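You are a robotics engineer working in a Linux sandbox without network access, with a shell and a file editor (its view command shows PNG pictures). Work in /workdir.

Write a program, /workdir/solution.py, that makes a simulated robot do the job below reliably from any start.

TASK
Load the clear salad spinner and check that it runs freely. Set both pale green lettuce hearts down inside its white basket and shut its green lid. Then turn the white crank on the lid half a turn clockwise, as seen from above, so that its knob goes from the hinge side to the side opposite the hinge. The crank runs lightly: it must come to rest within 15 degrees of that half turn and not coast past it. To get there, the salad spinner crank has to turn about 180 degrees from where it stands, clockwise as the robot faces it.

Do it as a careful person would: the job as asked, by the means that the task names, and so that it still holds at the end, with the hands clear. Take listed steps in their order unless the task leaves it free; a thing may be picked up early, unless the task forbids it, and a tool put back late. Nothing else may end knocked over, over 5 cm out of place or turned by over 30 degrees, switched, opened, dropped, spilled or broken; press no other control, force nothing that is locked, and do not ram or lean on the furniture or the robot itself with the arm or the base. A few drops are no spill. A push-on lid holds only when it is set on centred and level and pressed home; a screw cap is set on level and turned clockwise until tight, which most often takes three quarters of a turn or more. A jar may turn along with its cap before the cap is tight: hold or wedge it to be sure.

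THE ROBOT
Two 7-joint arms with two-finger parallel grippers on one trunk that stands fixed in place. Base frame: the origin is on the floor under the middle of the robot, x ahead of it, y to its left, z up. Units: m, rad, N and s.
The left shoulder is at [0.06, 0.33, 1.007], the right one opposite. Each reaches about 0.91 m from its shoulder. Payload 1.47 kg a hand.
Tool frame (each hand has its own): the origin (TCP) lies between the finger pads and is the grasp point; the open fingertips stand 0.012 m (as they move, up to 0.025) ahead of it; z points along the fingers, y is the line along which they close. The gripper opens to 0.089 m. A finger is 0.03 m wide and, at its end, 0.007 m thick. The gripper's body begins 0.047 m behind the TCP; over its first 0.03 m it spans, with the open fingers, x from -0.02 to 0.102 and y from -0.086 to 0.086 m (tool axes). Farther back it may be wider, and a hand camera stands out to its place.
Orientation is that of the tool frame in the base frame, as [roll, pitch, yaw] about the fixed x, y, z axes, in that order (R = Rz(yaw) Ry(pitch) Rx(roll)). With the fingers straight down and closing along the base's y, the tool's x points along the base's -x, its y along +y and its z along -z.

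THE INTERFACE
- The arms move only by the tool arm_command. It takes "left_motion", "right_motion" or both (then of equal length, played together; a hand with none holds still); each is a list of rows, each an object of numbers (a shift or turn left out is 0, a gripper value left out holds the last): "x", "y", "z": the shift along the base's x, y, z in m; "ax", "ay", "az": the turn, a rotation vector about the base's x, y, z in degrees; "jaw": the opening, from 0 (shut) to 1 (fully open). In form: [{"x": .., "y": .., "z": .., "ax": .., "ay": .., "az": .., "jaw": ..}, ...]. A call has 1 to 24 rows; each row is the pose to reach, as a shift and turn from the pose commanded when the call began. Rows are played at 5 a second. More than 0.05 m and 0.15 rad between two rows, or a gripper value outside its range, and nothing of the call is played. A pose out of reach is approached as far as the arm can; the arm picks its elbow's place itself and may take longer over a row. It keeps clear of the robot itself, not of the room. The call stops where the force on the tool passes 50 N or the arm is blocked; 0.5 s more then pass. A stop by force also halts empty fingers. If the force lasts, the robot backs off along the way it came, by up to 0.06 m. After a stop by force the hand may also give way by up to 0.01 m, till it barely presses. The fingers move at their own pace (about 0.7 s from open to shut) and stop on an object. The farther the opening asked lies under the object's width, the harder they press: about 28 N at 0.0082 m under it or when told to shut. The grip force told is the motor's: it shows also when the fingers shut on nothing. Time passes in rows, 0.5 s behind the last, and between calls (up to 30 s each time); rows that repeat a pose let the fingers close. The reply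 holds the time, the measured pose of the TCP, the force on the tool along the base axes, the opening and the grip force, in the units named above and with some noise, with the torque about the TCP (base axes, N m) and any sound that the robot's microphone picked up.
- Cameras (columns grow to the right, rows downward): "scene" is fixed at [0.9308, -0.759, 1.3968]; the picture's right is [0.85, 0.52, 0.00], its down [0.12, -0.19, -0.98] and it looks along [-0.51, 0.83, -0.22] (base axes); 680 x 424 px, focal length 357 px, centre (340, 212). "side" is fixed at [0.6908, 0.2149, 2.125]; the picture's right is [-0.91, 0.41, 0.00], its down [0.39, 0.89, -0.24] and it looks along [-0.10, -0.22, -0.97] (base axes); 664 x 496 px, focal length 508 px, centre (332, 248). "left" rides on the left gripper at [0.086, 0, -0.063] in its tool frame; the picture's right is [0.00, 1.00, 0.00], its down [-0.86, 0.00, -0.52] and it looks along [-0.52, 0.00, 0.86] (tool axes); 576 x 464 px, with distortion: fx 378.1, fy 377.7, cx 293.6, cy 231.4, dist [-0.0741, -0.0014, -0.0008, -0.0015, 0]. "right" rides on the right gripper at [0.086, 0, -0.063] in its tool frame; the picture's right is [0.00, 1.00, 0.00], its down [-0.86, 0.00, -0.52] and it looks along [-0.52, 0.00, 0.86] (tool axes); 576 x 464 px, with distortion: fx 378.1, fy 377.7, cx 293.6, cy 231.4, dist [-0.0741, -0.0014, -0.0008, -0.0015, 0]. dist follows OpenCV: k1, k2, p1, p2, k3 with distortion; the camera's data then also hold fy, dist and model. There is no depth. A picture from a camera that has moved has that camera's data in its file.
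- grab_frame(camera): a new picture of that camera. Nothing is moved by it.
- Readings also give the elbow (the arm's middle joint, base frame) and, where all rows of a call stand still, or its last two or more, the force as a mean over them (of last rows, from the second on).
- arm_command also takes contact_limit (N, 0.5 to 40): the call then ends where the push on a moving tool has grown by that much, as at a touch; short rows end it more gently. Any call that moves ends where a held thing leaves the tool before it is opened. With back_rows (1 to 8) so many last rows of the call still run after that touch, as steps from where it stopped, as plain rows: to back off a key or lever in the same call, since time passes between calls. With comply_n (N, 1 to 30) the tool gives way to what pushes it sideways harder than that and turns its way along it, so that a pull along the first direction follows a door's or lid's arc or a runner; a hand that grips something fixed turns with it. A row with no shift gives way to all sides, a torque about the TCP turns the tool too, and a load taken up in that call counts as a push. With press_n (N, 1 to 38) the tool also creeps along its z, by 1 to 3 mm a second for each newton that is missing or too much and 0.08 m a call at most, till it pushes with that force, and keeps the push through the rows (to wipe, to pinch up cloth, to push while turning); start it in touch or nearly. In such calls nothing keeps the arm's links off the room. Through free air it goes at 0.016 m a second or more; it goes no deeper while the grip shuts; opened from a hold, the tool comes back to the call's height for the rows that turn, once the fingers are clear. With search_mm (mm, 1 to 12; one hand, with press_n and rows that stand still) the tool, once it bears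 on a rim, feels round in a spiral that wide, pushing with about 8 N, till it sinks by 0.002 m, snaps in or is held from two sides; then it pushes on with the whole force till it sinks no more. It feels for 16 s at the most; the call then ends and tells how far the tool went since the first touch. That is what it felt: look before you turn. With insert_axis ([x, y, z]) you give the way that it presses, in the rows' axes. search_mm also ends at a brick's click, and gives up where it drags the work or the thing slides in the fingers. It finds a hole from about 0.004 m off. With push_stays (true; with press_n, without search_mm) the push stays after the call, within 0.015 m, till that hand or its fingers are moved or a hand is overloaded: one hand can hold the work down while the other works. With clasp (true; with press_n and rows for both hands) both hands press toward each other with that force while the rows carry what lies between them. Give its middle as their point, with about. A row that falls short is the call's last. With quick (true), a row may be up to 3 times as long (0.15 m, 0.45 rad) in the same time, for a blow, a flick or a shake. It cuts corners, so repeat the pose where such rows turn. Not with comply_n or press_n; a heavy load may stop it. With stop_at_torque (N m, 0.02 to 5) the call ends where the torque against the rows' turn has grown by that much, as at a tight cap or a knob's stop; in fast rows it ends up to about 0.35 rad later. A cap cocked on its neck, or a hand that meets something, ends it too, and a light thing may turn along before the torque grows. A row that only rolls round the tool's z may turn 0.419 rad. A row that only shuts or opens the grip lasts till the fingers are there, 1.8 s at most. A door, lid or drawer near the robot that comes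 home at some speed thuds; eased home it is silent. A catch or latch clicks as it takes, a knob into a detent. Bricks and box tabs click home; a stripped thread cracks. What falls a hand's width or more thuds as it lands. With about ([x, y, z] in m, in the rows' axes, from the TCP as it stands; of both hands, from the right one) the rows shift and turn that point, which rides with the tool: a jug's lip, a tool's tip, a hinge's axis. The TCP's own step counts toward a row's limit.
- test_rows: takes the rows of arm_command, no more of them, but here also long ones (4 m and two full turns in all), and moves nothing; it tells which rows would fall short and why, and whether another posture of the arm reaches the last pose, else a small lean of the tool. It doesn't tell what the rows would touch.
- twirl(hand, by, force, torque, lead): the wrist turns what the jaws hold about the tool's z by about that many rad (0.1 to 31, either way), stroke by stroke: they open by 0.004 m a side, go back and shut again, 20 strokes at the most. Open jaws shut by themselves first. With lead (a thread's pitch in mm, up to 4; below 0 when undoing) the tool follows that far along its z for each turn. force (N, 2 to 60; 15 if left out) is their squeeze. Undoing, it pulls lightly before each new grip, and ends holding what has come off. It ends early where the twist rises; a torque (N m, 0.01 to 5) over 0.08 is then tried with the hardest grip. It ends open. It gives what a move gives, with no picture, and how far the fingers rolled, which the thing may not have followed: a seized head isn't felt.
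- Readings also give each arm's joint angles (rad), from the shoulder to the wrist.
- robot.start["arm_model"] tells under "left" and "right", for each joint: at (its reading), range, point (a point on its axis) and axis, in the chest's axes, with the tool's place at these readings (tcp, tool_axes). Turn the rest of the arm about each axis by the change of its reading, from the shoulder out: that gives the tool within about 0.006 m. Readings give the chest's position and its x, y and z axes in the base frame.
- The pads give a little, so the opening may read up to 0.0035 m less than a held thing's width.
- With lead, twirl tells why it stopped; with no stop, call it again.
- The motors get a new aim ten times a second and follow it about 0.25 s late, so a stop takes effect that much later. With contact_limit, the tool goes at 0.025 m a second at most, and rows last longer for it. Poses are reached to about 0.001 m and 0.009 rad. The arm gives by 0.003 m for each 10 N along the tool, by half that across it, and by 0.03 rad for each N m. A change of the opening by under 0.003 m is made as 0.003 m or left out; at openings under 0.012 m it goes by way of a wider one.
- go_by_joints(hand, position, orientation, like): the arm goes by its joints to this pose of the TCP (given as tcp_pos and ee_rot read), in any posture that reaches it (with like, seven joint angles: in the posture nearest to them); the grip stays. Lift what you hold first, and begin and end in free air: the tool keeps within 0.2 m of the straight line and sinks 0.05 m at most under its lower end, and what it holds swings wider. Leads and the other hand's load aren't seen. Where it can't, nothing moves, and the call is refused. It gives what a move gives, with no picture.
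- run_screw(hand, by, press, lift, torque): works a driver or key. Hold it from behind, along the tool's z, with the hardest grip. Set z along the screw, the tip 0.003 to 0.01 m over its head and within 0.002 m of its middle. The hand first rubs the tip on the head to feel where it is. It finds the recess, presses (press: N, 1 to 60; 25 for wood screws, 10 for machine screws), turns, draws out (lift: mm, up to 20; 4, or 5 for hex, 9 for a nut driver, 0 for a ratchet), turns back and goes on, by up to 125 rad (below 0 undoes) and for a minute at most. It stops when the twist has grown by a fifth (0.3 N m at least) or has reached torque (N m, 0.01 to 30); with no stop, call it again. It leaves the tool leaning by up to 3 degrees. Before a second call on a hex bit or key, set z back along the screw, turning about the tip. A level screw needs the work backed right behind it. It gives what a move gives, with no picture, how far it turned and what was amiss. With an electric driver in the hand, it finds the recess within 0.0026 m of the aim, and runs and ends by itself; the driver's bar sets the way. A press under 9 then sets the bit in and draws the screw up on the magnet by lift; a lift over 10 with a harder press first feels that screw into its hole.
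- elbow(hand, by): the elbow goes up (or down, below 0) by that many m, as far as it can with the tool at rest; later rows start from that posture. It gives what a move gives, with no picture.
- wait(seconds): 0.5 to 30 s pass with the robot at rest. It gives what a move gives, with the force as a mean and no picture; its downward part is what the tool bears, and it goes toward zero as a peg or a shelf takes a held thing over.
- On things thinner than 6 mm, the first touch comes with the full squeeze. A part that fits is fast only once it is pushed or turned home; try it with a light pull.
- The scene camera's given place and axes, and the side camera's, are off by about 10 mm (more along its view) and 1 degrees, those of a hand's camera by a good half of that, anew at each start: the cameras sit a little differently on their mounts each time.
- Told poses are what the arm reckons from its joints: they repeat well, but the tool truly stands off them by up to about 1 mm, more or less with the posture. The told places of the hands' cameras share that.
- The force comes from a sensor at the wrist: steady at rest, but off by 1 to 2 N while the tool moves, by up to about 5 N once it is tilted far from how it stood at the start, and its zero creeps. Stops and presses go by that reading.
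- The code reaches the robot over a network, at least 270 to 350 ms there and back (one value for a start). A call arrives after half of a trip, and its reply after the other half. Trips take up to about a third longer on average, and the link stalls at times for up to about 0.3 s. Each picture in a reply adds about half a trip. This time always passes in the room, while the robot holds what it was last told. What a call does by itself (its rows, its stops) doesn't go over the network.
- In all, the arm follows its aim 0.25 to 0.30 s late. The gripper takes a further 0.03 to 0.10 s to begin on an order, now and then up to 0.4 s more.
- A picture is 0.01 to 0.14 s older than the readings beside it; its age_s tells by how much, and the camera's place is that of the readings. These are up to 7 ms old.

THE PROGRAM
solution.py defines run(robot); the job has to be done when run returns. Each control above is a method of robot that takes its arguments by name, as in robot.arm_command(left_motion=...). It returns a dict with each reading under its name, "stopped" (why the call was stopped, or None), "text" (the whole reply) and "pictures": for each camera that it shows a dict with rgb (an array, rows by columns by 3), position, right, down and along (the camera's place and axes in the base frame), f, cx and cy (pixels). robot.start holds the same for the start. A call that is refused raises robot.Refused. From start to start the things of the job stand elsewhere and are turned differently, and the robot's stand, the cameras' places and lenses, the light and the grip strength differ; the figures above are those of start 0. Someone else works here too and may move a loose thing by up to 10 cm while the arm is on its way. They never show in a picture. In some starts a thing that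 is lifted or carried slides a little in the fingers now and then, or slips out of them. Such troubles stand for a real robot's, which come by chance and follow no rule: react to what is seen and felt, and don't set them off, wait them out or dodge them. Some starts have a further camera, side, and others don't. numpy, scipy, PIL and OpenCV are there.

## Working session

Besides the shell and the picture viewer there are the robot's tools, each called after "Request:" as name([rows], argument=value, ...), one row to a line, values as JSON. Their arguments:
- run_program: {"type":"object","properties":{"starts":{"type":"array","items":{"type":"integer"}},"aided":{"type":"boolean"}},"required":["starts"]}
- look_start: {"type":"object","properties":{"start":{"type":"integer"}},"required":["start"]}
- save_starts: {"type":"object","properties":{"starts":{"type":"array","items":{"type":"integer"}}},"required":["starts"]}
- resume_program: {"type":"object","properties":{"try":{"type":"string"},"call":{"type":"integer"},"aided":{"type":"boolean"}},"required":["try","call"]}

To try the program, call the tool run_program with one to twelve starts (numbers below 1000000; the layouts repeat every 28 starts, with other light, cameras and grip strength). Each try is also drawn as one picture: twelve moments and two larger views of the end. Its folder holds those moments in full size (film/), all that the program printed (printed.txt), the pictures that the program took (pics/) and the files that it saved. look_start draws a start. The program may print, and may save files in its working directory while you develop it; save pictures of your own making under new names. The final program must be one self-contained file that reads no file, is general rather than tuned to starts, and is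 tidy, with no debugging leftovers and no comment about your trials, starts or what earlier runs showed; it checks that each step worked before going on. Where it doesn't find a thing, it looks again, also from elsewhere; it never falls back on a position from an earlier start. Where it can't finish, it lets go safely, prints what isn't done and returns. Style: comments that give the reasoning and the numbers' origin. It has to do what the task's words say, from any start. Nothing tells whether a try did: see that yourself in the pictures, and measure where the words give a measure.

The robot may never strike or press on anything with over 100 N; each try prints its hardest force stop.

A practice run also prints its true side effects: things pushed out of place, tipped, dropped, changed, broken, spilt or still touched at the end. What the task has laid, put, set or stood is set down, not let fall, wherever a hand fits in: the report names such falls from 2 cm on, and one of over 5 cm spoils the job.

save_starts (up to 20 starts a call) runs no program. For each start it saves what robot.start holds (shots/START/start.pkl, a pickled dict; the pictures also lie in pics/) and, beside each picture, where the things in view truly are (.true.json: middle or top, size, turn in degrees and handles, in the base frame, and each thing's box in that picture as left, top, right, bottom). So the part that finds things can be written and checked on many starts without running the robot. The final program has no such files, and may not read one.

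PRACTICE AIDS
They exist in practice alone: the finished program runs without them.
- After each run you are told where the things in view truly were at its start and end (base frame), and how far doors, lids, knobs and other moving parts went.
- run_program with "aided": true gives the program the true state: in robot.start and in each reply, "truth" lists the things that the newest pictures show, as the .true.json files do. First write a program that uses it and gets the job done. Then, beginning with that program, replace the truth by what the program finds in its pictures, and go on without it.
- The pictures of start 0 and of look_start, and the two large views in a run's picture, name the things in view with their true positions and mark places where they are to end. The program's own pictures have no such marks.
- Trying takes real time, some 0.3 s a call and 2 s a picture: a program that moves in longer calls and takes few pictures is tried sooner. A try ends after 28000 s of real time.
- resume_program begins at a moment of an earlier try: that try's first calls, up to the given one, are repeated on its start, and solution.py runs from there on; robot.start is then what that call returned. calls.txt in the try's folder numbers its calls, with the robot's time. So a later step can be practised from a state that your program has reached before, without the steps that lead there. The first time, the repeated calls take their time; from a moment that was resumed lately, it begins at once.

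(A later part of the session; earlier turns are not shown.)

```bash
cd /workdir; sed -n 420,900p solution.py
```

```text
        return None
    peak = headings[score.argmax()]
    offsets = wrap(headings - peak)
    weights = np.maximum(score - 0.7 * score.max(), 0) * (np.abs(offsets) < 20)
    return peak + float(weights @ offsets / weights.sum())


# ---------------------------------------------------------------- lettuce and clutter

Heart = namedtuple('Heart', 'centre outline area whole')


def lettuce_mask(view, spinner):
    """Pale green pixels.  The dumpling press is as green but has a saturation under 0.25."""
    hue, saturation, value = view.colours(1.5)
    mask = (hue > 51) & (hue < 100) & (saturation > 0.3) & (value > 0.06) & view.clear & ~spinner.hides(view)
    mask = cv2.morphologyEx(mask.astype(np.uint8), cv2.MORPH_OPEN, np.ones((5, 5), np.uint8))
    return cv2.morphologyEx(mask, cv2.MORPH_CLOSE, np.ones((5, 5), np.uint8))


def centroid(outline):
    moments = cv2.moments(outline[:, :2].astype(np.float32) * 1000)
    return np.r_[np.array([moments['m10'], moments['m01']]) / moments['m00'] / 1000, outline[0, 2]]


def lettuce_patches(view, spinner, floor):
    """Each pale green patch, laid on the plane through the middle of a heart that lies on this floor."""
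    place = view.pose()[0]
    open_view = np.pad(view.clear & ~spinner.hides(view), 1).astype(np.uint8)
    open_view = cv2.erode(open_view, np.ones((5, 5), np.uint8))[1:-1, 1:-1]
    patches = []
    for contour in cv2.findContours(lettuce_mask(view, spinner), cv2.RETR_EXTERNAL, cv2.CHAIN_APPROX_NONE)[0]:
        pixels = contour[:, 0]
        if len(pixels) < 30:
            continue
        outline = view.meet(view.rays(pixels), floor + HEART_RADIUS)
        area = cv2.contourArea(outline[:, :2].astype(np.float32))
        if area < 0.0001:
            continue
        centre = centroid(outline)
        # Seen aslant, a round body's shadow on the plane is stretched by 1 / cosine along the view.
        sight = centre - place
        cosine = -sight[2] / np.linalg.norm(sight)
        if cosine < 0.45:
            continue
        way = toward(heading_of(sight))
        outline = outline - np.outer((outline - centre) @ way * (1 - cosine), way)
        whole = open_view[pixels[:, 1], pixels[:, 0]].mean() > 0.97
        patches.append(Heart(centre, outline, area * cosine, whole))
    return patches


def hearts_on_counter(view, spinner):
    """Patches of a heart's size (0.085 by 0.05 m, about 0.003 m2) outside the bowl."""
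    hearts = []
    place = view.pose()[0]
    for patch in lettuce_patches(view, spinner, spinner.room.counter):
        width, length = sorted(cv2.minAreaRect(patch.outline[:, :2].astype(np.float32))[1])
        # The line of sight to lettuce in the basket goes on to meet this plane outside the bowl.
        in_basket = patch.centre + (place - patch.centre) * FLOOR_HEIGHT / (place - patch.centre)[2]
        if (0.0014 < patch.area < 0.0048 and 0.024 < width < 0.068 and 0.045 < length < 0.11
                and patch.area > 0.55 * width * length
                and np.linalg.norm((in_basket - spinner.centre)[:2]) > 0.115):
            hearts.append(patch)
    return hearts


def hearts_in_basket(view, spinner):
    """The one or two hearts that the basket shows."""
    patches = [patch for patch in lettuce_patches(view, spinner, spinner.room.counter + FLOOR_HEIGHT)
               if patch.area > 0.0008 and spinner.holds(patch.centre)]
    patches.sort(key=lambda patch: -patch.area)
    return parted(patches[0]) if len(patches) == 1 else patches[:2]


def parted(patch):
    """The patch as it is, or as two hearts that touch: cut where that leaves the parts most nearly convex."""
    def hull(part):
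        return cv2.contourArea(cv2.convexHull(part[:, :2].astype(np.float32)))

    outline = patch.outline[::max(len(patch.outline) // 60, 1)]
    cuts = [(outline[i:j + 1], np.vstack([outline[j:], outline[:i + 1]]))
            for i, j in itertools.combinations(range(len(outline)), 2)]
    cuts = [cut for cut in cuts if min(map(hull, cut)) > max(0.3 * patch.area, 0.0009)]
    if not cuts:
        return [patch]
    cut = min(cuts, key=lambda cut: sum(map(hull, cut)) + 0.002 * np.linalg.norm(cut[0][0] - cut[0][-1]))
    # One heart shows 0.0031 m2 at most and is all but convex.
    if patch.area < 0.0037 and (patch.area < 0.003 or sum(map(hull, cut)) > 0.92 * hull(outline)):
        return [patch]
    parts = [np.vstack([part, np.linspace(part[-1], part[0], 12)[1:-1]]) for part in cut]
    return [Heart(centroid(part), part, hull(part), False) for part in parts]


def closest(hearts, place):
    return min(hearts, key=lambda heart: np.linalg.norm(heart.centre - place), default=None)


def gather_hearts(views, spinner):
    """Hearts over several pictures, the best attested first; each from its steepest whole view."""
    sightings = [(heart, view) for view in views for heart in hearts_on_counter(view, spinner)]
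    sightings.sort(key=lambda s: (not s[0].whole, np.linalg.norm((s[0].centre - s[1].pose()[0])[:2])))
    groups = []
    for heart, _ in sightings:
        near = [g for g in groups if np.linalg.norm(g[0].centre - heart.centre) < 0.04]
        if near:
            near[0].append(heart)
        else:
            groups.append([heart])
    return [g[0] for g in sorted(groups, key=lambda g: -sum(1 + h.whole for h in g))]


class Clutter:
    """Room taken by the other things, carved out of cubes: where a picture shows counter, nothing stands before it.

    It is a guess (glass is missed, flat things come out too tall), so it steers choices and forbids none.
    """
    STEP = 0.01
    LEVELS = 30

    def __init__(self, room):
        self.room = room
        self.corner = np.array([PLAN_AREA[0][0], PLAN_AREA[1][0], room.counter + self.STEP])
        shape = [round((high - low) / self.STEP) for low, high in PLAN_AREA] + [self.LEVELS]
        self.cubes = self.corner + self.STEP * np.moveaxis(np.indices(shape), 0, -1)
        self.empty = np.zeros(shape, bool)
        self.filled = np.zeros(shape, int)
        self.field = np.ones(shape)

    def carve(self, views, spinner):
        for view in views:
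            hue, saturation, value = view.colours(3)
            counter = (np.abs(hue - 39) < 10) & (np.abs(saturation - 0.39) < 0.12) & (value > 0.15)
            counter |= (value > 0.9) & (saturation < 0.4) & (np.abs(hue - 48) < 18)  # where red is clipped
            counter |= cv2.dilate(lettuce_mask(view, spinner), np.ones((9, 9), np.uint8)) > 0
            counter = cv2.erode(cv2.medianBlur(counter.astype(np.uint8), 7), np.ones((5, 5), np.uint8))
            verdict = (np.where(counter > 0, 1, -1) * view.clear).astype(np.int8)
            open_cubes = ~self.empty
            verdict = view.sample(verdict, self.cubes[open_cubes])
            self.filled[open_cubes] += verdict < 0
            self.empty[open_cubes] = verdict > 0
        # One picture gives only a cone; and things stand on the counter, so a gap ends a column.
        solid = np.cumprod(~self.empty & (self.filled >= 2), axis=2).astype(bool)
        # The spinner has its own, exact model.
        reach = self.cubes[:, :, 0] - spinner.centre
        solid[np.linalg.norm(reach[..., :2], axis=2) < 0.15] = False
        solid[spinner.to_lid(self.cubes[:, :, -5]) < 0.04] = False
        # Nearer than the nearest matched speckle lies the gap before the counter, whose floor is no thing.
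        speckle = self.room.speckle()
        bearing, distance = np.arctan2(self.cubes[:, :, 0, 1], self.cubes[:, :, 0, 0]), np.hypot(*speckle[:, :2].T)
        for middle in np.radians(np.arange(-175, 180, 10)):
            alike = np.abs(np.arctan2(speckle[:, 1], speckle[:, 0]) - middle) < 0.15
            edge = np.percentile(distance[alike], 3) if alike.any() else np.inf
            solid[(np.abs(bearing - middle) < 0.088) & (np.hypot(*self.cubes[:, :, 0, :2].T).T < edge)] = False
        if solid.any():
            self.field = (distance_transform_edt(~solid) - 0.5) * self.STEP

    def distance(self, points):
        index = np.moveaxis((points - self.corner) / self.STEP, -1, 0)
        above = np.maximum(index[2] - self.LEVELS + 1, 0) * self.STEP
        return map_coordinates(self.field, index, order=1, mode='nearest') + above


# ---------------------------------------------------------------- the arms

class Trouble(Exception):
    """A step did not go as planned; the text says how."""


class Slip(Trouble):
    """A heart left the fingers or got away from them; it lies differently now, so that another try may do."""


def heading_of(vector):
    return float(np.degrees(np.arctan2(vector[1], vector[0])))


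def toward(heading):
    return np.array([np.cos(np.radians(heading)), np.sin(np.radians(heading)), 0.0])


def wrap(degrees):
    return (degrees + 180) % 360 - 180


def make_pose(place, heading, pitch=0.0, side=0.0):
    """A pose is (x, y, z, lean x, lean y, heading), so that poses can be blended linearly.

    The heading (degrees, not wrapped) is the side on which the camera sits when the fingers point
    down.  The lean (degrees) then swings the fingers: by pitch toward the heading, by side to its left.
    """
    lean = pitch * toward(heading) + side * toward(heading + 90)
    return np.r_[place, lean[:2], heading]


def axes_of(poses):
    """Tool axes (columns) of one pose or of an array of poses."""
    poses = np.asarray(poses, float)
    rows = poses.reshape(-1, 6)
    zero = np.zeros(len(rows))
    turn = (Rotation.from_rotvec(np.c_[rows[:, 4], -rows[:, 3], zero], degrees=True)
            * Rotation.from_rotvec(np.c_[zero, zero, rows[:, 5]], degrees=True))
    return (turn.as_matrix() * [1, -1, -1]).reshape(poses.shape[:-1] + (3, 3))


def shifted(pose, by):
    return pose + np.r_[by, 0, 0, 0]


def backed(pose, by):
    """The pose drawn back along the fingers."""
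    return shifted(pose, -by * axes_of(pose)[:, 2])


def in_steps(poses, step=0.04, turn=7.5):
    """Poses along a chain, without its first, no farther apart than a row may be (0.05 m, 8.6 degrees)."""
    steps = []
    for a, b in zip(poses, poses[1:]):
        count = max(np.linalg.norm((b - a)[:3]) / step, (np.linalg.norm((b - a)[3:5]) + abs((b - a)[5])) / turn, 1)
        steps += list(np.linspace(a, b, int(np.ceil(count)) + 1)[1:])
    return np.array(steps)


def spread(items, most):
    """No more than so many of the items, evenly picked."""
    return [items[i] for i in np.linspace(len(items) - 1, 0, np.clip(most, 0, len(items))).round().astype(int)]


class Arm:
    """One arm: its last readings, its reach, and moves that report how they ended."""

    def __init__(self, robot, room, hand):
        self.robot, self.room, self.hand = robot, room, hand
        self.side = 1 if hand == 'left' else -1
        self.shoulder = np.array(robot.start['chest position']) + [0.06, 0.33 * self.side, 0]
        self.home = make_pose(self.shoulder + [0.27, 0, 0.353], 0, 45)
        self.reply = robot.start
        self.pose = self.measured(self.heading_by_joints())

    def reading(self, name):
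        return self.reply[f'{self.hand}_{name}']

    def outward(self, place):
        """Heading from the shoulder to a place."""
        return heading_of(np.asarray(place)[:3] - self.shoulder)

    def heading_by_joints(self):
        """The last joint reads zero with the camera on the far side, which tells the heading's winding."""
        return self.outward(self.reading('tcp_pos')) + self.side * np.degrees(self.reading('joint angles')[6])

    def measured(self, near):
        axes = Rotation.from_euler('xyz', self.reading('ee_rot')).as_matrix()
        fingers = axes[:, 2]
        lean = np.degrees(np.arccos(np.clip(-fingers[2], -1, 1))) * toward(heading_of(fingers))
        upright = Rotation.from_rotvec([-lean[1], lean[0], 0], degrees=True).apply(axes[:, 0])
        return np.r_[self.reading('tcp_pos'), lean[:2], near + wrap(heading_of(upright) - near)]

    def spare(self, poses):
        """Reach to spare (m) at these poses; -1 where the last joint would come near its end (175 degrees).

        From the arm's model: the wrist lies 0.247 m behind the TCP and 0.076 m off the tool's axis,
        and can be 0.649 m from the shoulder at most.
        """
        poses = np.atleast_2d(poses)
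        fingers = axes_of(poses)[:, :, 2]
        span = poses[:, :3] - 0.247 * fingers - self.shoulder
        along = (span * fingers).sum(1)
        across = np.linalg.norm(span - along[:, None] * fingers, axis=1) - 0.076
        wound = np.abs(poses[:, 5] - np.degrees(np.arctan2(span[:, 1], span[:, 0])))
        return np.where(wound < 150, 0.649 - np.hypot(along, across), -1.0)

    def rows(self, poses, opening=None):
        """Rows of arm_command for these poses, as seen from the present one."""
        turns = Rotation.from_matrix(axes_of(poses) @ axes_of(self.pose).T).as_rotvec(degrees=True)
        # Past half a turn, a rotation vector has to keep its way round.
        for before, turn in zip(turns, turns[1:]):
            if np.linalg.norm(turn - before) > 180:
                turn -= 360 * turn / np.linalg.norm(turn)
        rows = [dict(zip(('x', 'y', 'z', 'ax', 'ay', 'az'), map(float, np.r_[pose[:3] - self.pose[:3], turn])))
                for pose, turn in zip(poses, turns)]
        if opening is not None:
            rows[0]['jaw'] = float(np.clip(opening / FULL_OPENING, 0, 1))
        return rows

    def command(self, rows, near, **options):
        self.reply = self.robot.arm_command(**{f'{self.hand}_motion': rows}, **options)
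        self.pose = self.measured(near)

    def can_follow(self, poses):
        """Ask the robot whether the arm reaches all along this chain from where it is."""
        chain = [self.pose] + list(poses)
        steps = in_steps(chain)
        # A test takes 24 rows: the chain's own poses first, then as many as fit of those between.
        between = [i for i, step in enumerate(steps) if not any(np.allclose(step, pose) for pose in chain)]
        picks = sorted(spread(np.setdiff1d(range(len(steps)), between), 24) + spread(between, 24 - len(poses)))
        reply = self.robot.test_rows(**{f'{self.hand}_motion': self.rows(steps[picks[-24:]])})
        return f'{self.hand} hand would fall short' not in reply

    def follow(self, poses, opening=None, step=0.04, turn=7.5, **options):
        """Move through the poses; returns why the robot stopped, or None if it didn't."""
        steps = in_steps([self.pose] + list(poses), step, turn)
        for chunk in np.array_split(steps, -(-len(steps) // 24)):
            self.command(self.rows(chunk, opening), chunk[len(chunk) // 2, 5], **options)
            opening = None
            if 'held thing left the tool' in (self.reply['stopped'] or ''):
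                raise Slip(f'what the {self.hand} hand held slipped out of its fingers')
            if self.reply['stopped']:
                return self.reply['stopped']
            miss = np.abs(self.pose - chunk[-1])
            if miss[:3].max() > 0.012 or miss[3:].max() > 5:
                raise Trouble(f'the {self.hand} arm fell short of a pose')
        return None

    def go(self, poses, opening=None, **options):
        """Move through the poses where nothing should be in the way."""
        stopped = self.follow(poses, opening, **options)
        if stopped:
            raise Trouble(f'the {self.hand} arm {stopped}')

    def unwind(self):
        """Go home by the joints, into the plain posture there: elbow up, wrist bent forward."""
        angles = Rotation.from_matrix(axes_of(self.home)).as_euler('xyz')
        self.reply = self.robot.go_by_joints(hand=self.hand, position=self.home[:3].tolist(),
                                             orientation=angles.tolist(), like=[0, -0.915, 0, 1.9, 0, 1.375, 0])
        self.pose = self.measured(self.heading_by_joints())

    def jaw(self, opening):
        """Set the opening (m); returns the grip force."""
        self.command([{'jaw': float(np.clip(opening / FULL_OPENING, 0, 1))}], self.pose[5])
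        return self.reading('gripper_force')

    def grip(self, opening):
        """Set the opening; returns the force once it has settled, since the fingers overshoot at a first touch."""
        force = self.jaw(opening)
        if force > 0.7 or self.reading('width') > opening + 0.001:
            for _ in range(4):
                self.reply = self.robot.wait(seconds=0.5)
                before, force = force, self.reading('gripper_force')
                if abs(force - before) < 1 and force > 0.7:
                    break
        return force

    def look(self, learn=True):
        """A new picture of this hand's camera; with learn, it also refines the cameras' mounts."""
        picture = self.robot.grab_frame(camera=self.hand)['pictures'][self.hand]
        view = View(self.room, self.hand, picture, self.reading('width'))
        if learn:
            self.room.add(view)
        return view


# ---------------------------------------------------------------- planning

Grasp = namedtuple('Grasp', 'arm pose hover opening load pitch side in_basket')


def hand_balls(opening):
    """The hand as balls (x, y, z, radius) in the tool frame, from its description and its outline in pictures."""
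    tip, half = tip_length(opening), opening / 2
    # The knuckles swing out and back as the fingers open.
    knuckle = np.array([np.interp(opening, [0, 0.05, 0.068, 0.089], ends)
                        for ends in ([0.052, 0.074, 0.081, 0.088], [-0.04, -0.053, -0.06, -0.07])]) - [0.012, 0]
    balls = []
    for side in (-1, 1):
        for x in (-0.011, 0, 0.011):
            balls += [(x, side * (half + 0.0035), tip - back, 0.004) for back in (0.004, 0.012)]
            balls += [(x * 0.85, side * (half + 0.006), tip - back, 0.006) for back in (0.022, 0.033)]
        link = np.vstack([np.linspace([half + 0.011, tip - 0.046], knuckle, 4), (knuckle + [0.04, -0.095]) / 2])
        balls += [(x, side * y, z, 0.012) for x in (-0.006, 0.006) for y, z in link]
        balls += [(0, side * 0.034, -0.067, 0.02), (0, side * 0.025, -0.095, 0.03), (0, side * 0.016, -0.128, 0.038)]
        balls += [(0.092, side * 0.007, -0.078, 0.023)]  # camera
        balls += [(-0.046, side * 0.008, z, 0.014) for z in (-0.094, -0.11)]  # box on the other side
    balls += [(0, 0, -0.067, 0.02), (0.062, 0, -0.103, 0.017), (0, 0, -0.165, 0.04), (0, 0, -0.21, 0.045),
              (0, 0, -0.255, 0.05)]
    return np.array(balls)


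def placed(balls, poses):
    """Centres of tool-frame balls at each pose."""
    poses = np.atleast_2d(poses)
    return poses[:, None, :3] + balls[:, :3] @ axes_of(poses).transpose(0, 2, 1)


def clearance(distance, balls, poses):
    """Least gap at each pose between the balls and what this distance function stands for."""
    return (distance(placed(balls, poses)) - balls[:, 3]).min(1)


def lacking(gap, wanted):
    """Cost that grows from 0 at the wanted gap to 1 at a touch, and on beyond it."""
    return np.maximum(1 - gap / wanted, 0) ** 2


def lean_to_reach(arm, pose, spare=0.015):
    """The pose with its fingers leant away from the shoulder as little as the arm's reach needs."""
    leans = np.arange(0, 50, 1.0)[:, None] * np.r_[0, 0, 0, toward(arm.outward(pose))[:2], 0]
    enough = arm.spare(pose + leans) >= spare
    return pose + leans[enough.argmax()]


def way_out(poses):
    """The most upright direction in the plane of the fingers: along it, they pass either side of a thing."""
    closing = axes_of(poses)[..., 1]
    way = UP - closing[..., 2:] * closing
    return way / np.linalg.norm(way, axis=-1, keepdims=True)


def plan_route(arm, goal, balls, spinner, clutter):
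    """Poses from where the arm is to the goal: straight, or over waypoints higher up and nearer the shoulder."""
    start = arm.pose
    routes = [[goal]]
    for rise, pull in itertools.product((0, 0.05, 0.12, 0.2), (0, 0.08, 0.16)):
        top = min(max(start[2], goal[2]) + rise, max(arm.home[2], start[2], goal[2]))
        ends = [np.r_[pose[:2] - pull * toward(arm.outward(pose))[:2], top, pose[3:]] for pose in (start, goal)]
        routes += [[lean_to_reach(arm, pose) for pose in via] + [goal]
                   for via in ([ends[0]], [ends[1]], ends, [(ends[0] + ends[1]) / 2])]
    routes.append([arm.home, goal])

    def cost(route):
        steps = in_steps([start] + route, 0.015, 6)
        gap = clearance(spinner.distance, balls, steps)
        low = (placed(balls, steps)[..., 2] - balls[:, 3]).min(1) - spinner.room.counter
        return (10 * lacking(gap, 0.025).sum() + 10 * lacking(low, 0.02).sum() + 100 * (arm.spare(steps) < 0.004).sum()
                + 0.5 * np.minimum(lacking(clearance(clutter.distance, balls, steps), 0.025), 2).sum()
                + 0.04 * len(steps))

    return sorted(routes, key=cost)


def plan_view(arm, target, height, spinner, clutter, keep=()):
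    """A pose from which the hand's camera looks down on the target from this height, with the kept points in sight."""
    out = arm.outward(target)
    offsets = np.vstack([np.zeros(3), ring(0.04, 6), ring(0.08, 8), ring(0.13, 8)])
    poses = np.array([make_pose(target + offset + height * UP, out + turn, pitch) for offset in offsets
                      for turn in (-60, -30, 0, 30, 60) for pitch in (25, 31, 38, 45, 55)])
    axes, cameras = axes_of(poses), poses[:, :3].copy()
    poses[:, :3] -= axes @ CAMERA_PLACE
    sight = np.einsum('nij,ni->nj', axes @ CAMERA_AXES, target - cameras)
    # The fingers begin 14 degrees below the picture's middle, so the target belongs a little above it.
    off_centre = np.hypot(sight[:, 0] / sight[:, 2], sight[:, 1] / sight[:, 2] + 0.03)
    balls = hand_balls(FULL_OPENING)
    cost = (20 * off_centre ** 2 + 10 * (np.linalg.norm((cameras - target)[:, :2], axis=1) / height) ** 2
            + 0.003 * np.abs(poses[:, 5] - out) + 100 * (arm.spare(poses) < 0.015)
            + 20 * lacking(clearance(spinner.distance, balls, poses), 0.04)
            + np.minimum(lacking(clearance(clutter.distance, balls, poses), 0.03), 2))
    for point in keep:
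        line = point + np.linspace(0.1, 0.9, 17)[:, None, None] * (cameras - point)
        cost += 2 * lacking(spinner.distance(line).min(0), 0.015)
    return poses[cost.argmin()]


def to_hearts(hearts):
    """Distance function of lying hearts, each taken as balls along its length."""
    middles = [np.full(3, 9.0)]  # far away, for when there is no heart
    for heart in hearts:
        flat = (heart.outline - heart.centre)[:, :2]
        along = np.linalg.eigh(np.cov(flat.T))[1][:, 1]
        ends = np.percentile(flat @ along, [0, 100]) + [HEART_RADIUS, -HEART_RADIUS]
        middles += list(heart.centre + np.outer(np.linspace(*ends, 4), np.r_[along, 0]))
    return lambda points: np.min([np.linalg.norm(points - middle, axis=-1) for middle in middles], 0) - HEART_RADIUS


def plan_grasps(arms, heart, others, spinner, clutter, failed):
    """Ways to take a heart across its narrow side, the best first; those like a failed one come late."""
    flat = heart.outline - heart.centre
    narrow = min(np.arange(0, 180, 2), key=lambda h: np.ptp(flat @ toward(h)))
    body = heart.centre + np.outer((-0.02, 0, 0.02), toward(narrow - 90))
    to_others = to_hearts(others)
    in_basket = spinner.holds(heart.centre)
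    # In the basket room is short: a finger may come down on the heart's flank and wedge it off the wall.
    wanted, depth, rise, wedges = (0.006, 0.008, 0.12, (0, 0.008, 0.014)) if in_basket else (0.015, 0.013, HOVER, (0,))
    pitch, side = np.array(list(itertools.product(range(-30, 46, 5), range(-28, 29, 4)))).T
    options = []
    for turn, wedge in itertools.product((0, -12, 12, -24, 24), wedges):
        along, across = toward(narrow + turn - 90), toward(narrow + turn)
        # The pads are 0.03 m wide: centre them on the outline that they will meet, but open for all of it.
        between = flat[np.abs(flat @ along) < 0.015] @ across
        middle = heart.centre + across * (between.max() + between.min()) / 2
        opening = min(2 * np.abs((heart.outline - middle) @ across).max() + 0.016, FULL_OPENING)
        middle += wedge * across * np.sign((spinner.centre - middle) @ across)
        balls = hand_balls(opening)
```

```bash
cd /workdir; sed -n 900,1250p solution.py
```

```text
        balls = hand_balls(opening)
        # The fingers grow longer as they close.
        tips = np.vstack([balls[balls[:, 2] > 0], hand_balls(2 * HEART_RADIUS)[balls[:, 2] > 0]])
        for arm, flip in itertools.product(arms, (-90, 90)):
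            out = arm.outward(middle)
            heading = out + wrap(narrow + turn + flip - out)
            poses = np.array([make_pose(middle, heading, p, s) for p, s in zip(pitch, side)])
            fingers = axes_of(poses)[:, :, 2]
            # The tips go past the heart's middle by the depth, or less where they would come within 4 mm of its floor.
            poses[:, :3] += fingers * (depth - tip_length(opening))
            low = (placed(tips, poses)[..., 2] - tips[:, 3]).min(1) - (heart.centre[2] - HEART_RADIUS)
            short = np.maximum(0.004 - low, 0) / -fingers[:, 2]
            poses[:, :3] -= fingers * short[:, None]
            if arm.spare(poses).max() < 0.008:
                continue
            for ways in (-fingers, way_out(poses)):
                stages = [poses + np.c_[ways * lift, 0 * ways] for lift in np.linspace(0, rise, 5)]
                gap = np.min([clearance(spinner.distance, balls, stage) for stage in stages], 0)
                crowd = np.minimum(lacking(clearance(clutter.distance, balls, np.vstack(stages)), 0.015), 6)
                # A finger that grazes the other heart moves it aside; one that lands on its back is stopped.
                graze = np.min([clearance(to_others, tips, poses + np.c_[ways * lift, 0 * ways])
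                                for lift in (0, 0.012, 0.024)], 0)
                # The basket is best entered with the camera on the far side and a little pitch.
                cost = (15 * lacking(gap, wanted) + 0.25 * crowd.reshape(5, -1).sum(0) + (turn / 15) ** 2
                        + 0.2 * lacking(graze, 0.004) + (wedge / 0.008) ** 2
                        + (short / 0.005) ** 2 + (side / 16) ** 2 + ((pitch - 12) / 25) ** 2
                        + ((heading - out) / 140) ** 2 + 2 * np.linalg.norm(middle - arm.shoulder))
                for bad in failed:
                    if np.linalg.norm((bad[:3] - middle)[:2]) < 0.016:
                        cost += 6 * np.exp(-(((poses - bad)[:, 3:] / 15) ** 2).sum(1))
                reach = np.minimum(arm.spare(poses), arm.spare(stages[-1]))
                fit = (gap > 0.002) & (short < depth - 0.001) & (reach > 0.008)
                for i in np.nonzero(fit)[0][np.argsort(cost[fit])[:2]]:
                    load = np.c_[(body - poses[i, :3]) @ axes_of(poses[i]), np.full(3, HEART_RADIUS)]
                    options.append((cost[i], Grasp(arm, poses[i], stages[-1][i], opening, load,
                                                   pitch[i], side[i], in_basket)))
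    return [grasp for _, grasp in sorted(options, key=lambda option: option[0])]


def plan_nudges(arms, heart, spinner, clutter):
    """(arm, poses) that push a heart out of a tight spot with the back of the shut fingers, the best first.

    It goes 0.07 m, so that it gets clear of the bowl even when it can only be pushed along the wall.
    """
    balls, speckle = hand_balls(0), spinner.room.speckle()
    pitch, side = np.array(list(itertools.product(range(-45, 46, 5), range(-30, 31, 10)))).T
    options = []
    for bearing in range(0, 360, 10):
        way = toward(bearing)
        end = heart.centre + 0.07 * way
        room = spinner.distance(end + np.outer((0, 0.1, 0.2), UP)).min()
        if way @ (heart.centre - spinner.centre) < 0 or room < 0.02:  # into the bowl, or under the lid
            continue
        # Its tip should stay on bare counter (the third nearest spot, since a match can be false),
        # and come no nearer to the counter's edge, which lies on the robot's side.
        bare = np.sort(np.linalg.norm((speckle - end - 0.04 * way)[:, :2], axis=1))[:3][-1]
        risk = (max(bare - 0.035, 0) / 0.015) ** 2 + 12 * max(-way @ toward(heading_of(heart.centre)), 0)
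        # The fingers go down 0.008 m behind the heart, and reach as far below its middle.
        rear = heart.outline[np.argmin(heart.outline @ way)]
        start = (rear + heart.centre) / 2 + way * ((rear - heart.centre) @ way / 2 - 0.015)
        for arm, flip in itertools.product(arms, (-90, 90)):
            heading = arm.outward(start) + wrap(bearing + flip - arm.outward(start))
            poses = np.array([backed(make_pose(start, heading, p, s), tip_length(0) - 0.008)
                              for p, s in zip(pitch, side)])
            back, push = (np.c_[ways, 0 * ways] for ways in (-axes_of(poses)[:, :, 2], np.tile(way, (len(poses), 1))))
            chains = np.array([poses + HOVER * back, poses, poses + 0.078 * push, poses + 0.07 * push,
                               poses + 0.07 * push + HOVER * back])
            stages = np.vstack([chains, (chains[1:] + chains[:-1]) / 2]).reshape(-1, 6)
            gap, crowd, reach = (values.reshape(-1, len(poses)).min(0) for values in (
                clearance(spinner.distance, balls, stages), clearance(clutter.distance, balls, stages),
                arm.spare(stages)))
            cost = (5 * lacking(gap, 0.015) + np.minimum(lacking(crowd, 0.015), 6) + 10 * lacking(room, 0.08)
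                    + risk + (side / 20) ** 2 + (pitch / 45) ** 2 + ((heading - arm.outward(start)) / 140) ** 2
                    + 2 * np.linalg.norm(start - arm.shoulder))
            fit = np.nonzero((gap > 0.003) & (reach > 0.008))[0]
            options += [(cost[i], (arm, chains[:, i])) for i in fit[np.argsort(cost[fit])[:1]]]
    return [nudge for _, nudge in sorted(options, key=lambda option: option[0])]


def lifted(grasp):
    """Where a heart is raised to before it moves sideways: within the basket, just clear of the floor."""
    return grasp.pose + (grasp.hover - grasp.pose) * (0.25 if grasp.in_basket else 1)


def plan_setting_down(grasp, others, spinner, failed):
    """Shafts of poses, top to bottom, that rest the held heart on the basket's floor; the best first."""
    arm, load = grasp.arm, grasp.load
    balls = hand_balls(grasp.opening - 0.004)
    out = arm.outward(spinner.centre)
    spots = np.array([(x, y, 0) for x, y in itertools.product(np.arange(-0.045, 0.046, 0.0075), repeat=2)
                      if np.hypot(x, y) < 0.046])
    headings = grasp.pose[5] + np.arange(-45, 46, 15) if grasp.in_basket else out + np.arange(-135, 136, 15)
    turns = np.array(list(itertools.product(headings, range(-20, 41, 5), range(-24, 25, 6))))
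    bases = np.array([make_pose(np.zeros(3), *turn) for turn in turns])
    held = placed(load, bases)
    bases[:, :3] = spinner.centre - held[:, 1]
    bases[:, 2] += FLOOR_HEIGHT + HEART_RADIUS + held[:, 1, 2] - held[..., 2].min(1)
    # The heart should arrive as level as it lay, so that it has nowhere to fall when let go, and by a short way.
    effort = ((turns[:, 1] - grasp.pitch) / 20) ** 2 + ((turns[:, 2] - grasp.side) / 30) ** 2 + (turns[:, 2] / 25) ** 2
    effort += ((turns[:, 0] - grasp.pose[5]) / 120) ** 2 + 1000 * (arm.spare(bases) < 0)
    order = np.argsort(effort)[:250]
    poses = (bases[order, None] + np.c_[spots, 0 * spots]).reshape(-1, 6)
    cost = np.repeat(effort[order], len(spots))
    gap = clearance(spinner.distance, balls, poses)
    fit = (gap > 0.001) & (arm.spare(poses) > 0.008)
    poses, cost, gap = poses[fit], cost[fit], gap[fit]
    held = placed(load, poses)
    wall = BOWL_SECTION[1][0] - HEART_RADIUS - np.linalg.norm((held - spinner.centre)[..., :2], axis=2).max(1)
    cost += 8 * lacking(gap, 0.01) + 2 * lacking(wall, 0.004)
    if others:
        cost += 0.3 * lacking(clearance(to_hearts(others), np.vstack([load, balls[balls[:, 2] > -0.03]]), poses), 0.004)
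    else:
        # Two hearts fit side by side when the first lies 0.035 m off the middle.
        aside = np.abs(np.einsum('ni,ni->n', (held[:, 1] - spinner.centre) * [1, 1, 0], axes_of(poses)[:, :, 1]))
        cost += 6 * lacking(aside, 0.04)
    for bad in failed:
        cost += 6 * np.exp(-(((poses - bad) / [0.015, 0.015, 1, 20, 20, 30]) ** 2).sum(1))
    for i in np.argsort(cost)[:60]:
        # Straight up, leaning as the reach demands, till the heart is 0.03 m over the rim.
        shaft = np.array([lean_to_reach(arm, shifted(poses[i], lift * UP), 0.008) for lift in np.linspace(0.14, 0, 6)])
        steps = in_steps([*shaft, shaft[-2], lifted(grasp)] if grasp.in_basket else shaft, 0.01)
        if (arm.spare(steps).min() > 0.004
                and clearance(spinner.distance, balls, steps).min() > min(0.005, gap[i]) - 0.001):
            yield shaft


def plan_strokes(arms, spinner, start, turn):
    """(arm, poses, opening) that take the knob from its heading through this turn, the most upright first.

    The jaws are a loose cage, one finger ahead of the knob and one behind.  They needn't be square
    to its way: 25 degrees off at either end saves 50 degrees of the wrist's roll.
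    """
    engaged = 0.02  # how far the fingers reach down the 0.036 m knob
    options = []
    shares = np.linspace(0, 1, int(abs(turn) / 6) + 2)
    for arm, skew, offset in itertools.product(arms, (0, 12, 25), (-360, -180, 0, 180, 360)):
        skew = min(skew, abs(turn) / 2)
        headings = start + offset + turn * shares + np.sign(turn) * skew * (1 - 2 * shares)

        def cage(knobs):
            places = [spinner.knob(knob, KNOB_TOP - engaged / 2) for knob in knobs]
            poses = [lean_to_reach(arm, make_pose(place, h), 0.02) for place, h in zip(places, headings)]
            return np.array([backed(pose, tip_length(0.035) - engaged / 2) for pose in poses])
        poses = cage(start + turn * shares)
        # A cage that leans sideways takes up more of its own opening.
        tilts = np.abs(axes_of(poses)[:, 2, 1])
        needed = KNOB_WIDTH * np.sqrt(1 - tilts ** 2) + (engaged + 0.004) * tilts
        opening = needed.max() + 0.006
        lag = np.degrees((opening - needed[-1]) / 2 / np.cos(np.radians(skew)) / CRANK_RADIUS)
        poses = cage(start + (turn + np.sign(turn) * lag) * shares)
        gap = clearance(spinner.to_lid, hand_balls(opening + 0.02), poses).min()
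        if arm.spare(poses).min() > 0.008 and gap > 0.008 and tilts.max() < 0.5:
            wound = np.abs(poses[:, 5] - arm.outward(spinner.centre)).max()
            options.append((tilts.max() + 0.002 * skew + 0.002 * wound, (arm, poses, opening)))
    return [stroke for _, stroke in sorted(options, key=lambda option: option[0])]


# ---------------------------------------------------------------- the job

class Job:
    """The three steps in their order; each is checked, and tried afresh after trouble."""

    def __init__(self, robot):
        self.robot = robot
        self.room = Room()
        self.arms = [Arm(robot, self.room, hand) for hand in HANDS]
        self.spinner = self.clutter = None
        self.outside = []  # hearts on the counter, as last seen
        self.inside = []  # hearts in the basket
        self.laid = 0  # how many of those were set down by hand
        self.last_laid = None  # the middle of the latest one
        self.unsure = False  # whether the basket may hold something else by now
        self.failed = []  # poses at which the hand met something
        self.turned = 0.0  # the crank's turn so far, degrees clockwise from the hinge
        self.undone = ['set both lettuce hearts down in the basket', 'shut the lid', 'turn the crank']

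    def run(self):
        self.survey()
        for step, words in zip((self.load, self.shut_lid, self.turn_crank), list(self.undone)):
            try:
                step()
                self.undone.remove(words)
            except (Trouble, self.robot.Refused) as trouble:
                # A heart that fell in and can't be taken again is no reason to leave the rest undone.
                if step != self.load or len(self.inside) < 2:
                    raise
                print(f'A heart stays as it fell into the basket: {trouble}.')

    def retrying(self, attempt, tries):
        """Repeat an attempt until it tells that its step is done, or the same trouble comes three times running."""
        troubles = []
        for _ in range(tries):
            try:
                if attempt():
                    return
                troubles = []
            except (Trouble, self.robot.Refused) as trouble:
                troubles.append(str(trouble))
                if troubles[-3:] == [str(trouble)] * 3 and not isinstance(trouble, Slip):
                    raise
                print('Trying again:', trouble)
                self.withdraw()
        raise Trouble('it took too many tries')

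    # Moving about

    def nearest(self, place):
        return min(self.arms, key=lambda arm: np.linalg.norm(place - arm.shoulder))

    def travel(self, arm, goal, opening=None, load=None, **options):
        """Go to a pose through free air, with the other arm out of the way."""
        self.make_way(arm)
        self.steer(arm, goal, opening, load, **options)

    def make_way(self, arm):
        for other in self.arms:
            if other is not arm:
                self.park(other)

    def steer(self, arm, goal, opening=None, load=None, **options):
        balls = hand_balls(arm.reading('width'))
        balls = np.vstack([balls] + [more for more in (load, opening and hand_balls(opening)) if np.ndim(more)])
        for route in plan_route(arm, goal, balls, self.spinner, self.clutter)[:6]:
            if arm.can_follow(route):
                return arm.go(route, opening, **options)
        raise Trouble(f'the {arm.hand} arm found no way to a pose')

    def park(self, arm):
        """Bring the arm home, and into its plain posture if its shoulder or wrist has turned over on the way."""
        if np.abs(arm.pose - arm.home)[:3].max() > 0.01 or np.abs(arm.pose - arm.home)[3:].max() > 5:
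            try:
                if self.spinner is None:
                    arm.go([arm.home])
                else:
                    self.steer(arm, arm.home)
            except Trouble:
                # Joint moves swing wide, so first get as far up and back as this posture allows.
                with contextlib.suppress(Trouble):
                    arm.follow([np.r_[arm.home[:3], arm.pose[3:]]])
                arm.unwind()
        joints = arm.reading('joint angles')
        if joints[1] > 0 or abs(joints[2]) > 1.3 or abs(joints[4]) > 1.3 or joints[5] < 0.3:
            with contextlib.suppress(self.robot.Refused):
                arm.unwind()

    def withdraw(self):
        """Take both hands home."""
        for arm in self.arms:
            self.park(arm)

    def back_out(self, arm, by=0.05):
        """After trouble close to things, leave the way the fingers point."""
        with contextlib.suppress(Trouble):
            arm.follow([backed(arm.pose, by)], step=0.02)

    # Looking

    def survey(self):
        """Look over the counter, from farther out and round if the spinner or a heart is still missing."""
        # Offsets from the shoulder (ahead, outward), heading (outward) and pitch of each look, 0.45 m over the counter.
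        rounds = ([(0.24, 0.09, 45, 50), (0.39, 0.03, -5, 50), (0.36, -0.11, -40, 65)],
                  [(0.1, 0.22, 90, 45), (0.3, 0.22, 30, 55), (0.45, 0.1, 10, 65), (0.42, -0.1, -20, 45)])
        views = []
        if not self.room.views:
            for arm in self.arms:
                self.room.add(View(self.room, arm.hand, self.robot.start['pictures'][arm.hand], arm.reading('width')))
                # Unroll the wrist while the fingers still hang down.
                arm.go([make_pose(arm.home[:3] - 0.02 * UP, np.clip(arm.pose[5], -90, 90)), arm.home])
        for looks in rounds:
            for arm in self.arms:
                for ahead, aside, heading, pitch in looks:
                    pose = make_pose(arm.shoulder + [ahead, aside * arm.side, 0.353], heading * arm.side, pitch)
                    if self.spinner is None:
                        arm.go([pose], FULL_OPENING)
                    elif clearance(self.spinner.distance, hand_balls(FULL_OPENING), pose)[0] > 0.03:
                        self.travel(arm, pose, FULL_OPENING)
                    views.append(arm.look())
                self.park(arm)
            self.spinner = search_spinner(self.room, views) or self.spinner
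            if self.spinner is not None:
                self.clutter = Clutter(self.room)
                self.clutter.carve(self.room.views, self.spinner)
                self.outside = [heart for heart in gather_hearts(views, self.spinner)
                                if np.linalg.norm(heart.centre - self.nearest(heart.centre).shoulder) < ARM_REACH]
                if len(self.outside) + len(self.inside) >= 2:
                    return
        if self.spinner is None:
            raise Trouble('the open salad spinner was not found')

    def look_down(self, arm, target, height, keep=()):
        self.travel(arm, plan_view(arm, target, height, self.spinner, self.clutter, keep), FULL_OPENING)
        return arm.look()

    def look_at_lid(self, arm, angles):
        """Measure the spinner anew from before its lid; returns the picture."""
        for turn, pitch, away in ((0, 0, 0.36), (20, -8, 0.42), (-20, -8, 0.42)):
            target = self.spinner.with_lid_at(angles[0]).on_lid([0.135, 0, 0])
            pose = make_pose(target, self.spinner.hinge + turn - 15 * arm.side, 40 + 0.55 * angles[0] + pitch)
            pose = shifted(pose, -axes_of(pose) @ (CAMERA_PLACE + away * CAMERA_AXES[:, 2]))
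            self.travel(arm, lean_to_reach(arm, pose), FULL_OPENING)
            view = arm.look()
            if self.track(view, angles):
                return view
        raise Trouble('the spinner was not found again')

    def track(self, view, angles):
        found = track_spinner(self.spinner, view, angles)
        self.spinner = found or self.spinner
        return found is not None

    def look_in_basket(self, arm):
        floor = self.spinner.centre + FLOOR_HEIGHT * UP
        self.inside = hearts_in_basket(self.look_down(arm, floor, 0.3, floor + ring(0.06, 4)), self.spinner)

    # The lettuce

    def load(self):
        self.retrying(self.load_one, 14)

    def load_one(self):
        """Set one more heart down in the basket: one from the counter, or one that slipped and fell in."""
        self.look_at_lid(self.nearest((self.outside or [self.spinner])[0].centre), [self.spinner.angle])
        if self.unsure:
            self.take_stock()
        if self.laid == 2:
            return True
        if len(self.inside) == self.laid and not self.outside:
            self.survey()
            if not self.outside:
                raise Trouble('a lettuce heart was not found')
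        self.unsure = True
        loose = sorted(self.inside, key=lambda heart: self.laid and np.linalg.norm(heart.centre - self.last_laid))
        grasp, shaft = self.wedge_round(loose[self.laid:]) if loose[self.laid:] else self.reach_for(self.outside.pop(0))
        self.carry(grasp, shaft)
        self.laid += 1
        self.last_laid = placed(grasp.load, shaft[-1])[0, 1]
        self.look_in_basket(grasp.arm)
        if len(self.inside) < self.laid:
            raise Trouble('the heart is not seen in the basket')
        self.last_laid = closest(self.inside, self.last_laid).centre
        self.unsure = False
        return self.laid == 2

    def take_stock(self):
        """After trouble, see what lies in the basket."""
        self.look_in_basket(self.nearest(self.spinner.centre))
        self.laid = min(self.laid, len(self.inside))
        # A falling heart can knock the other aside; then there is no telling which was set down.
        if len(self.inside) == 2 and self.laid == 1:
            if sum(np.linalg.norm(heart.centre - self.last_laid) < 0.012 for heart in self.inside) != 1:
                self.laid = 0
```

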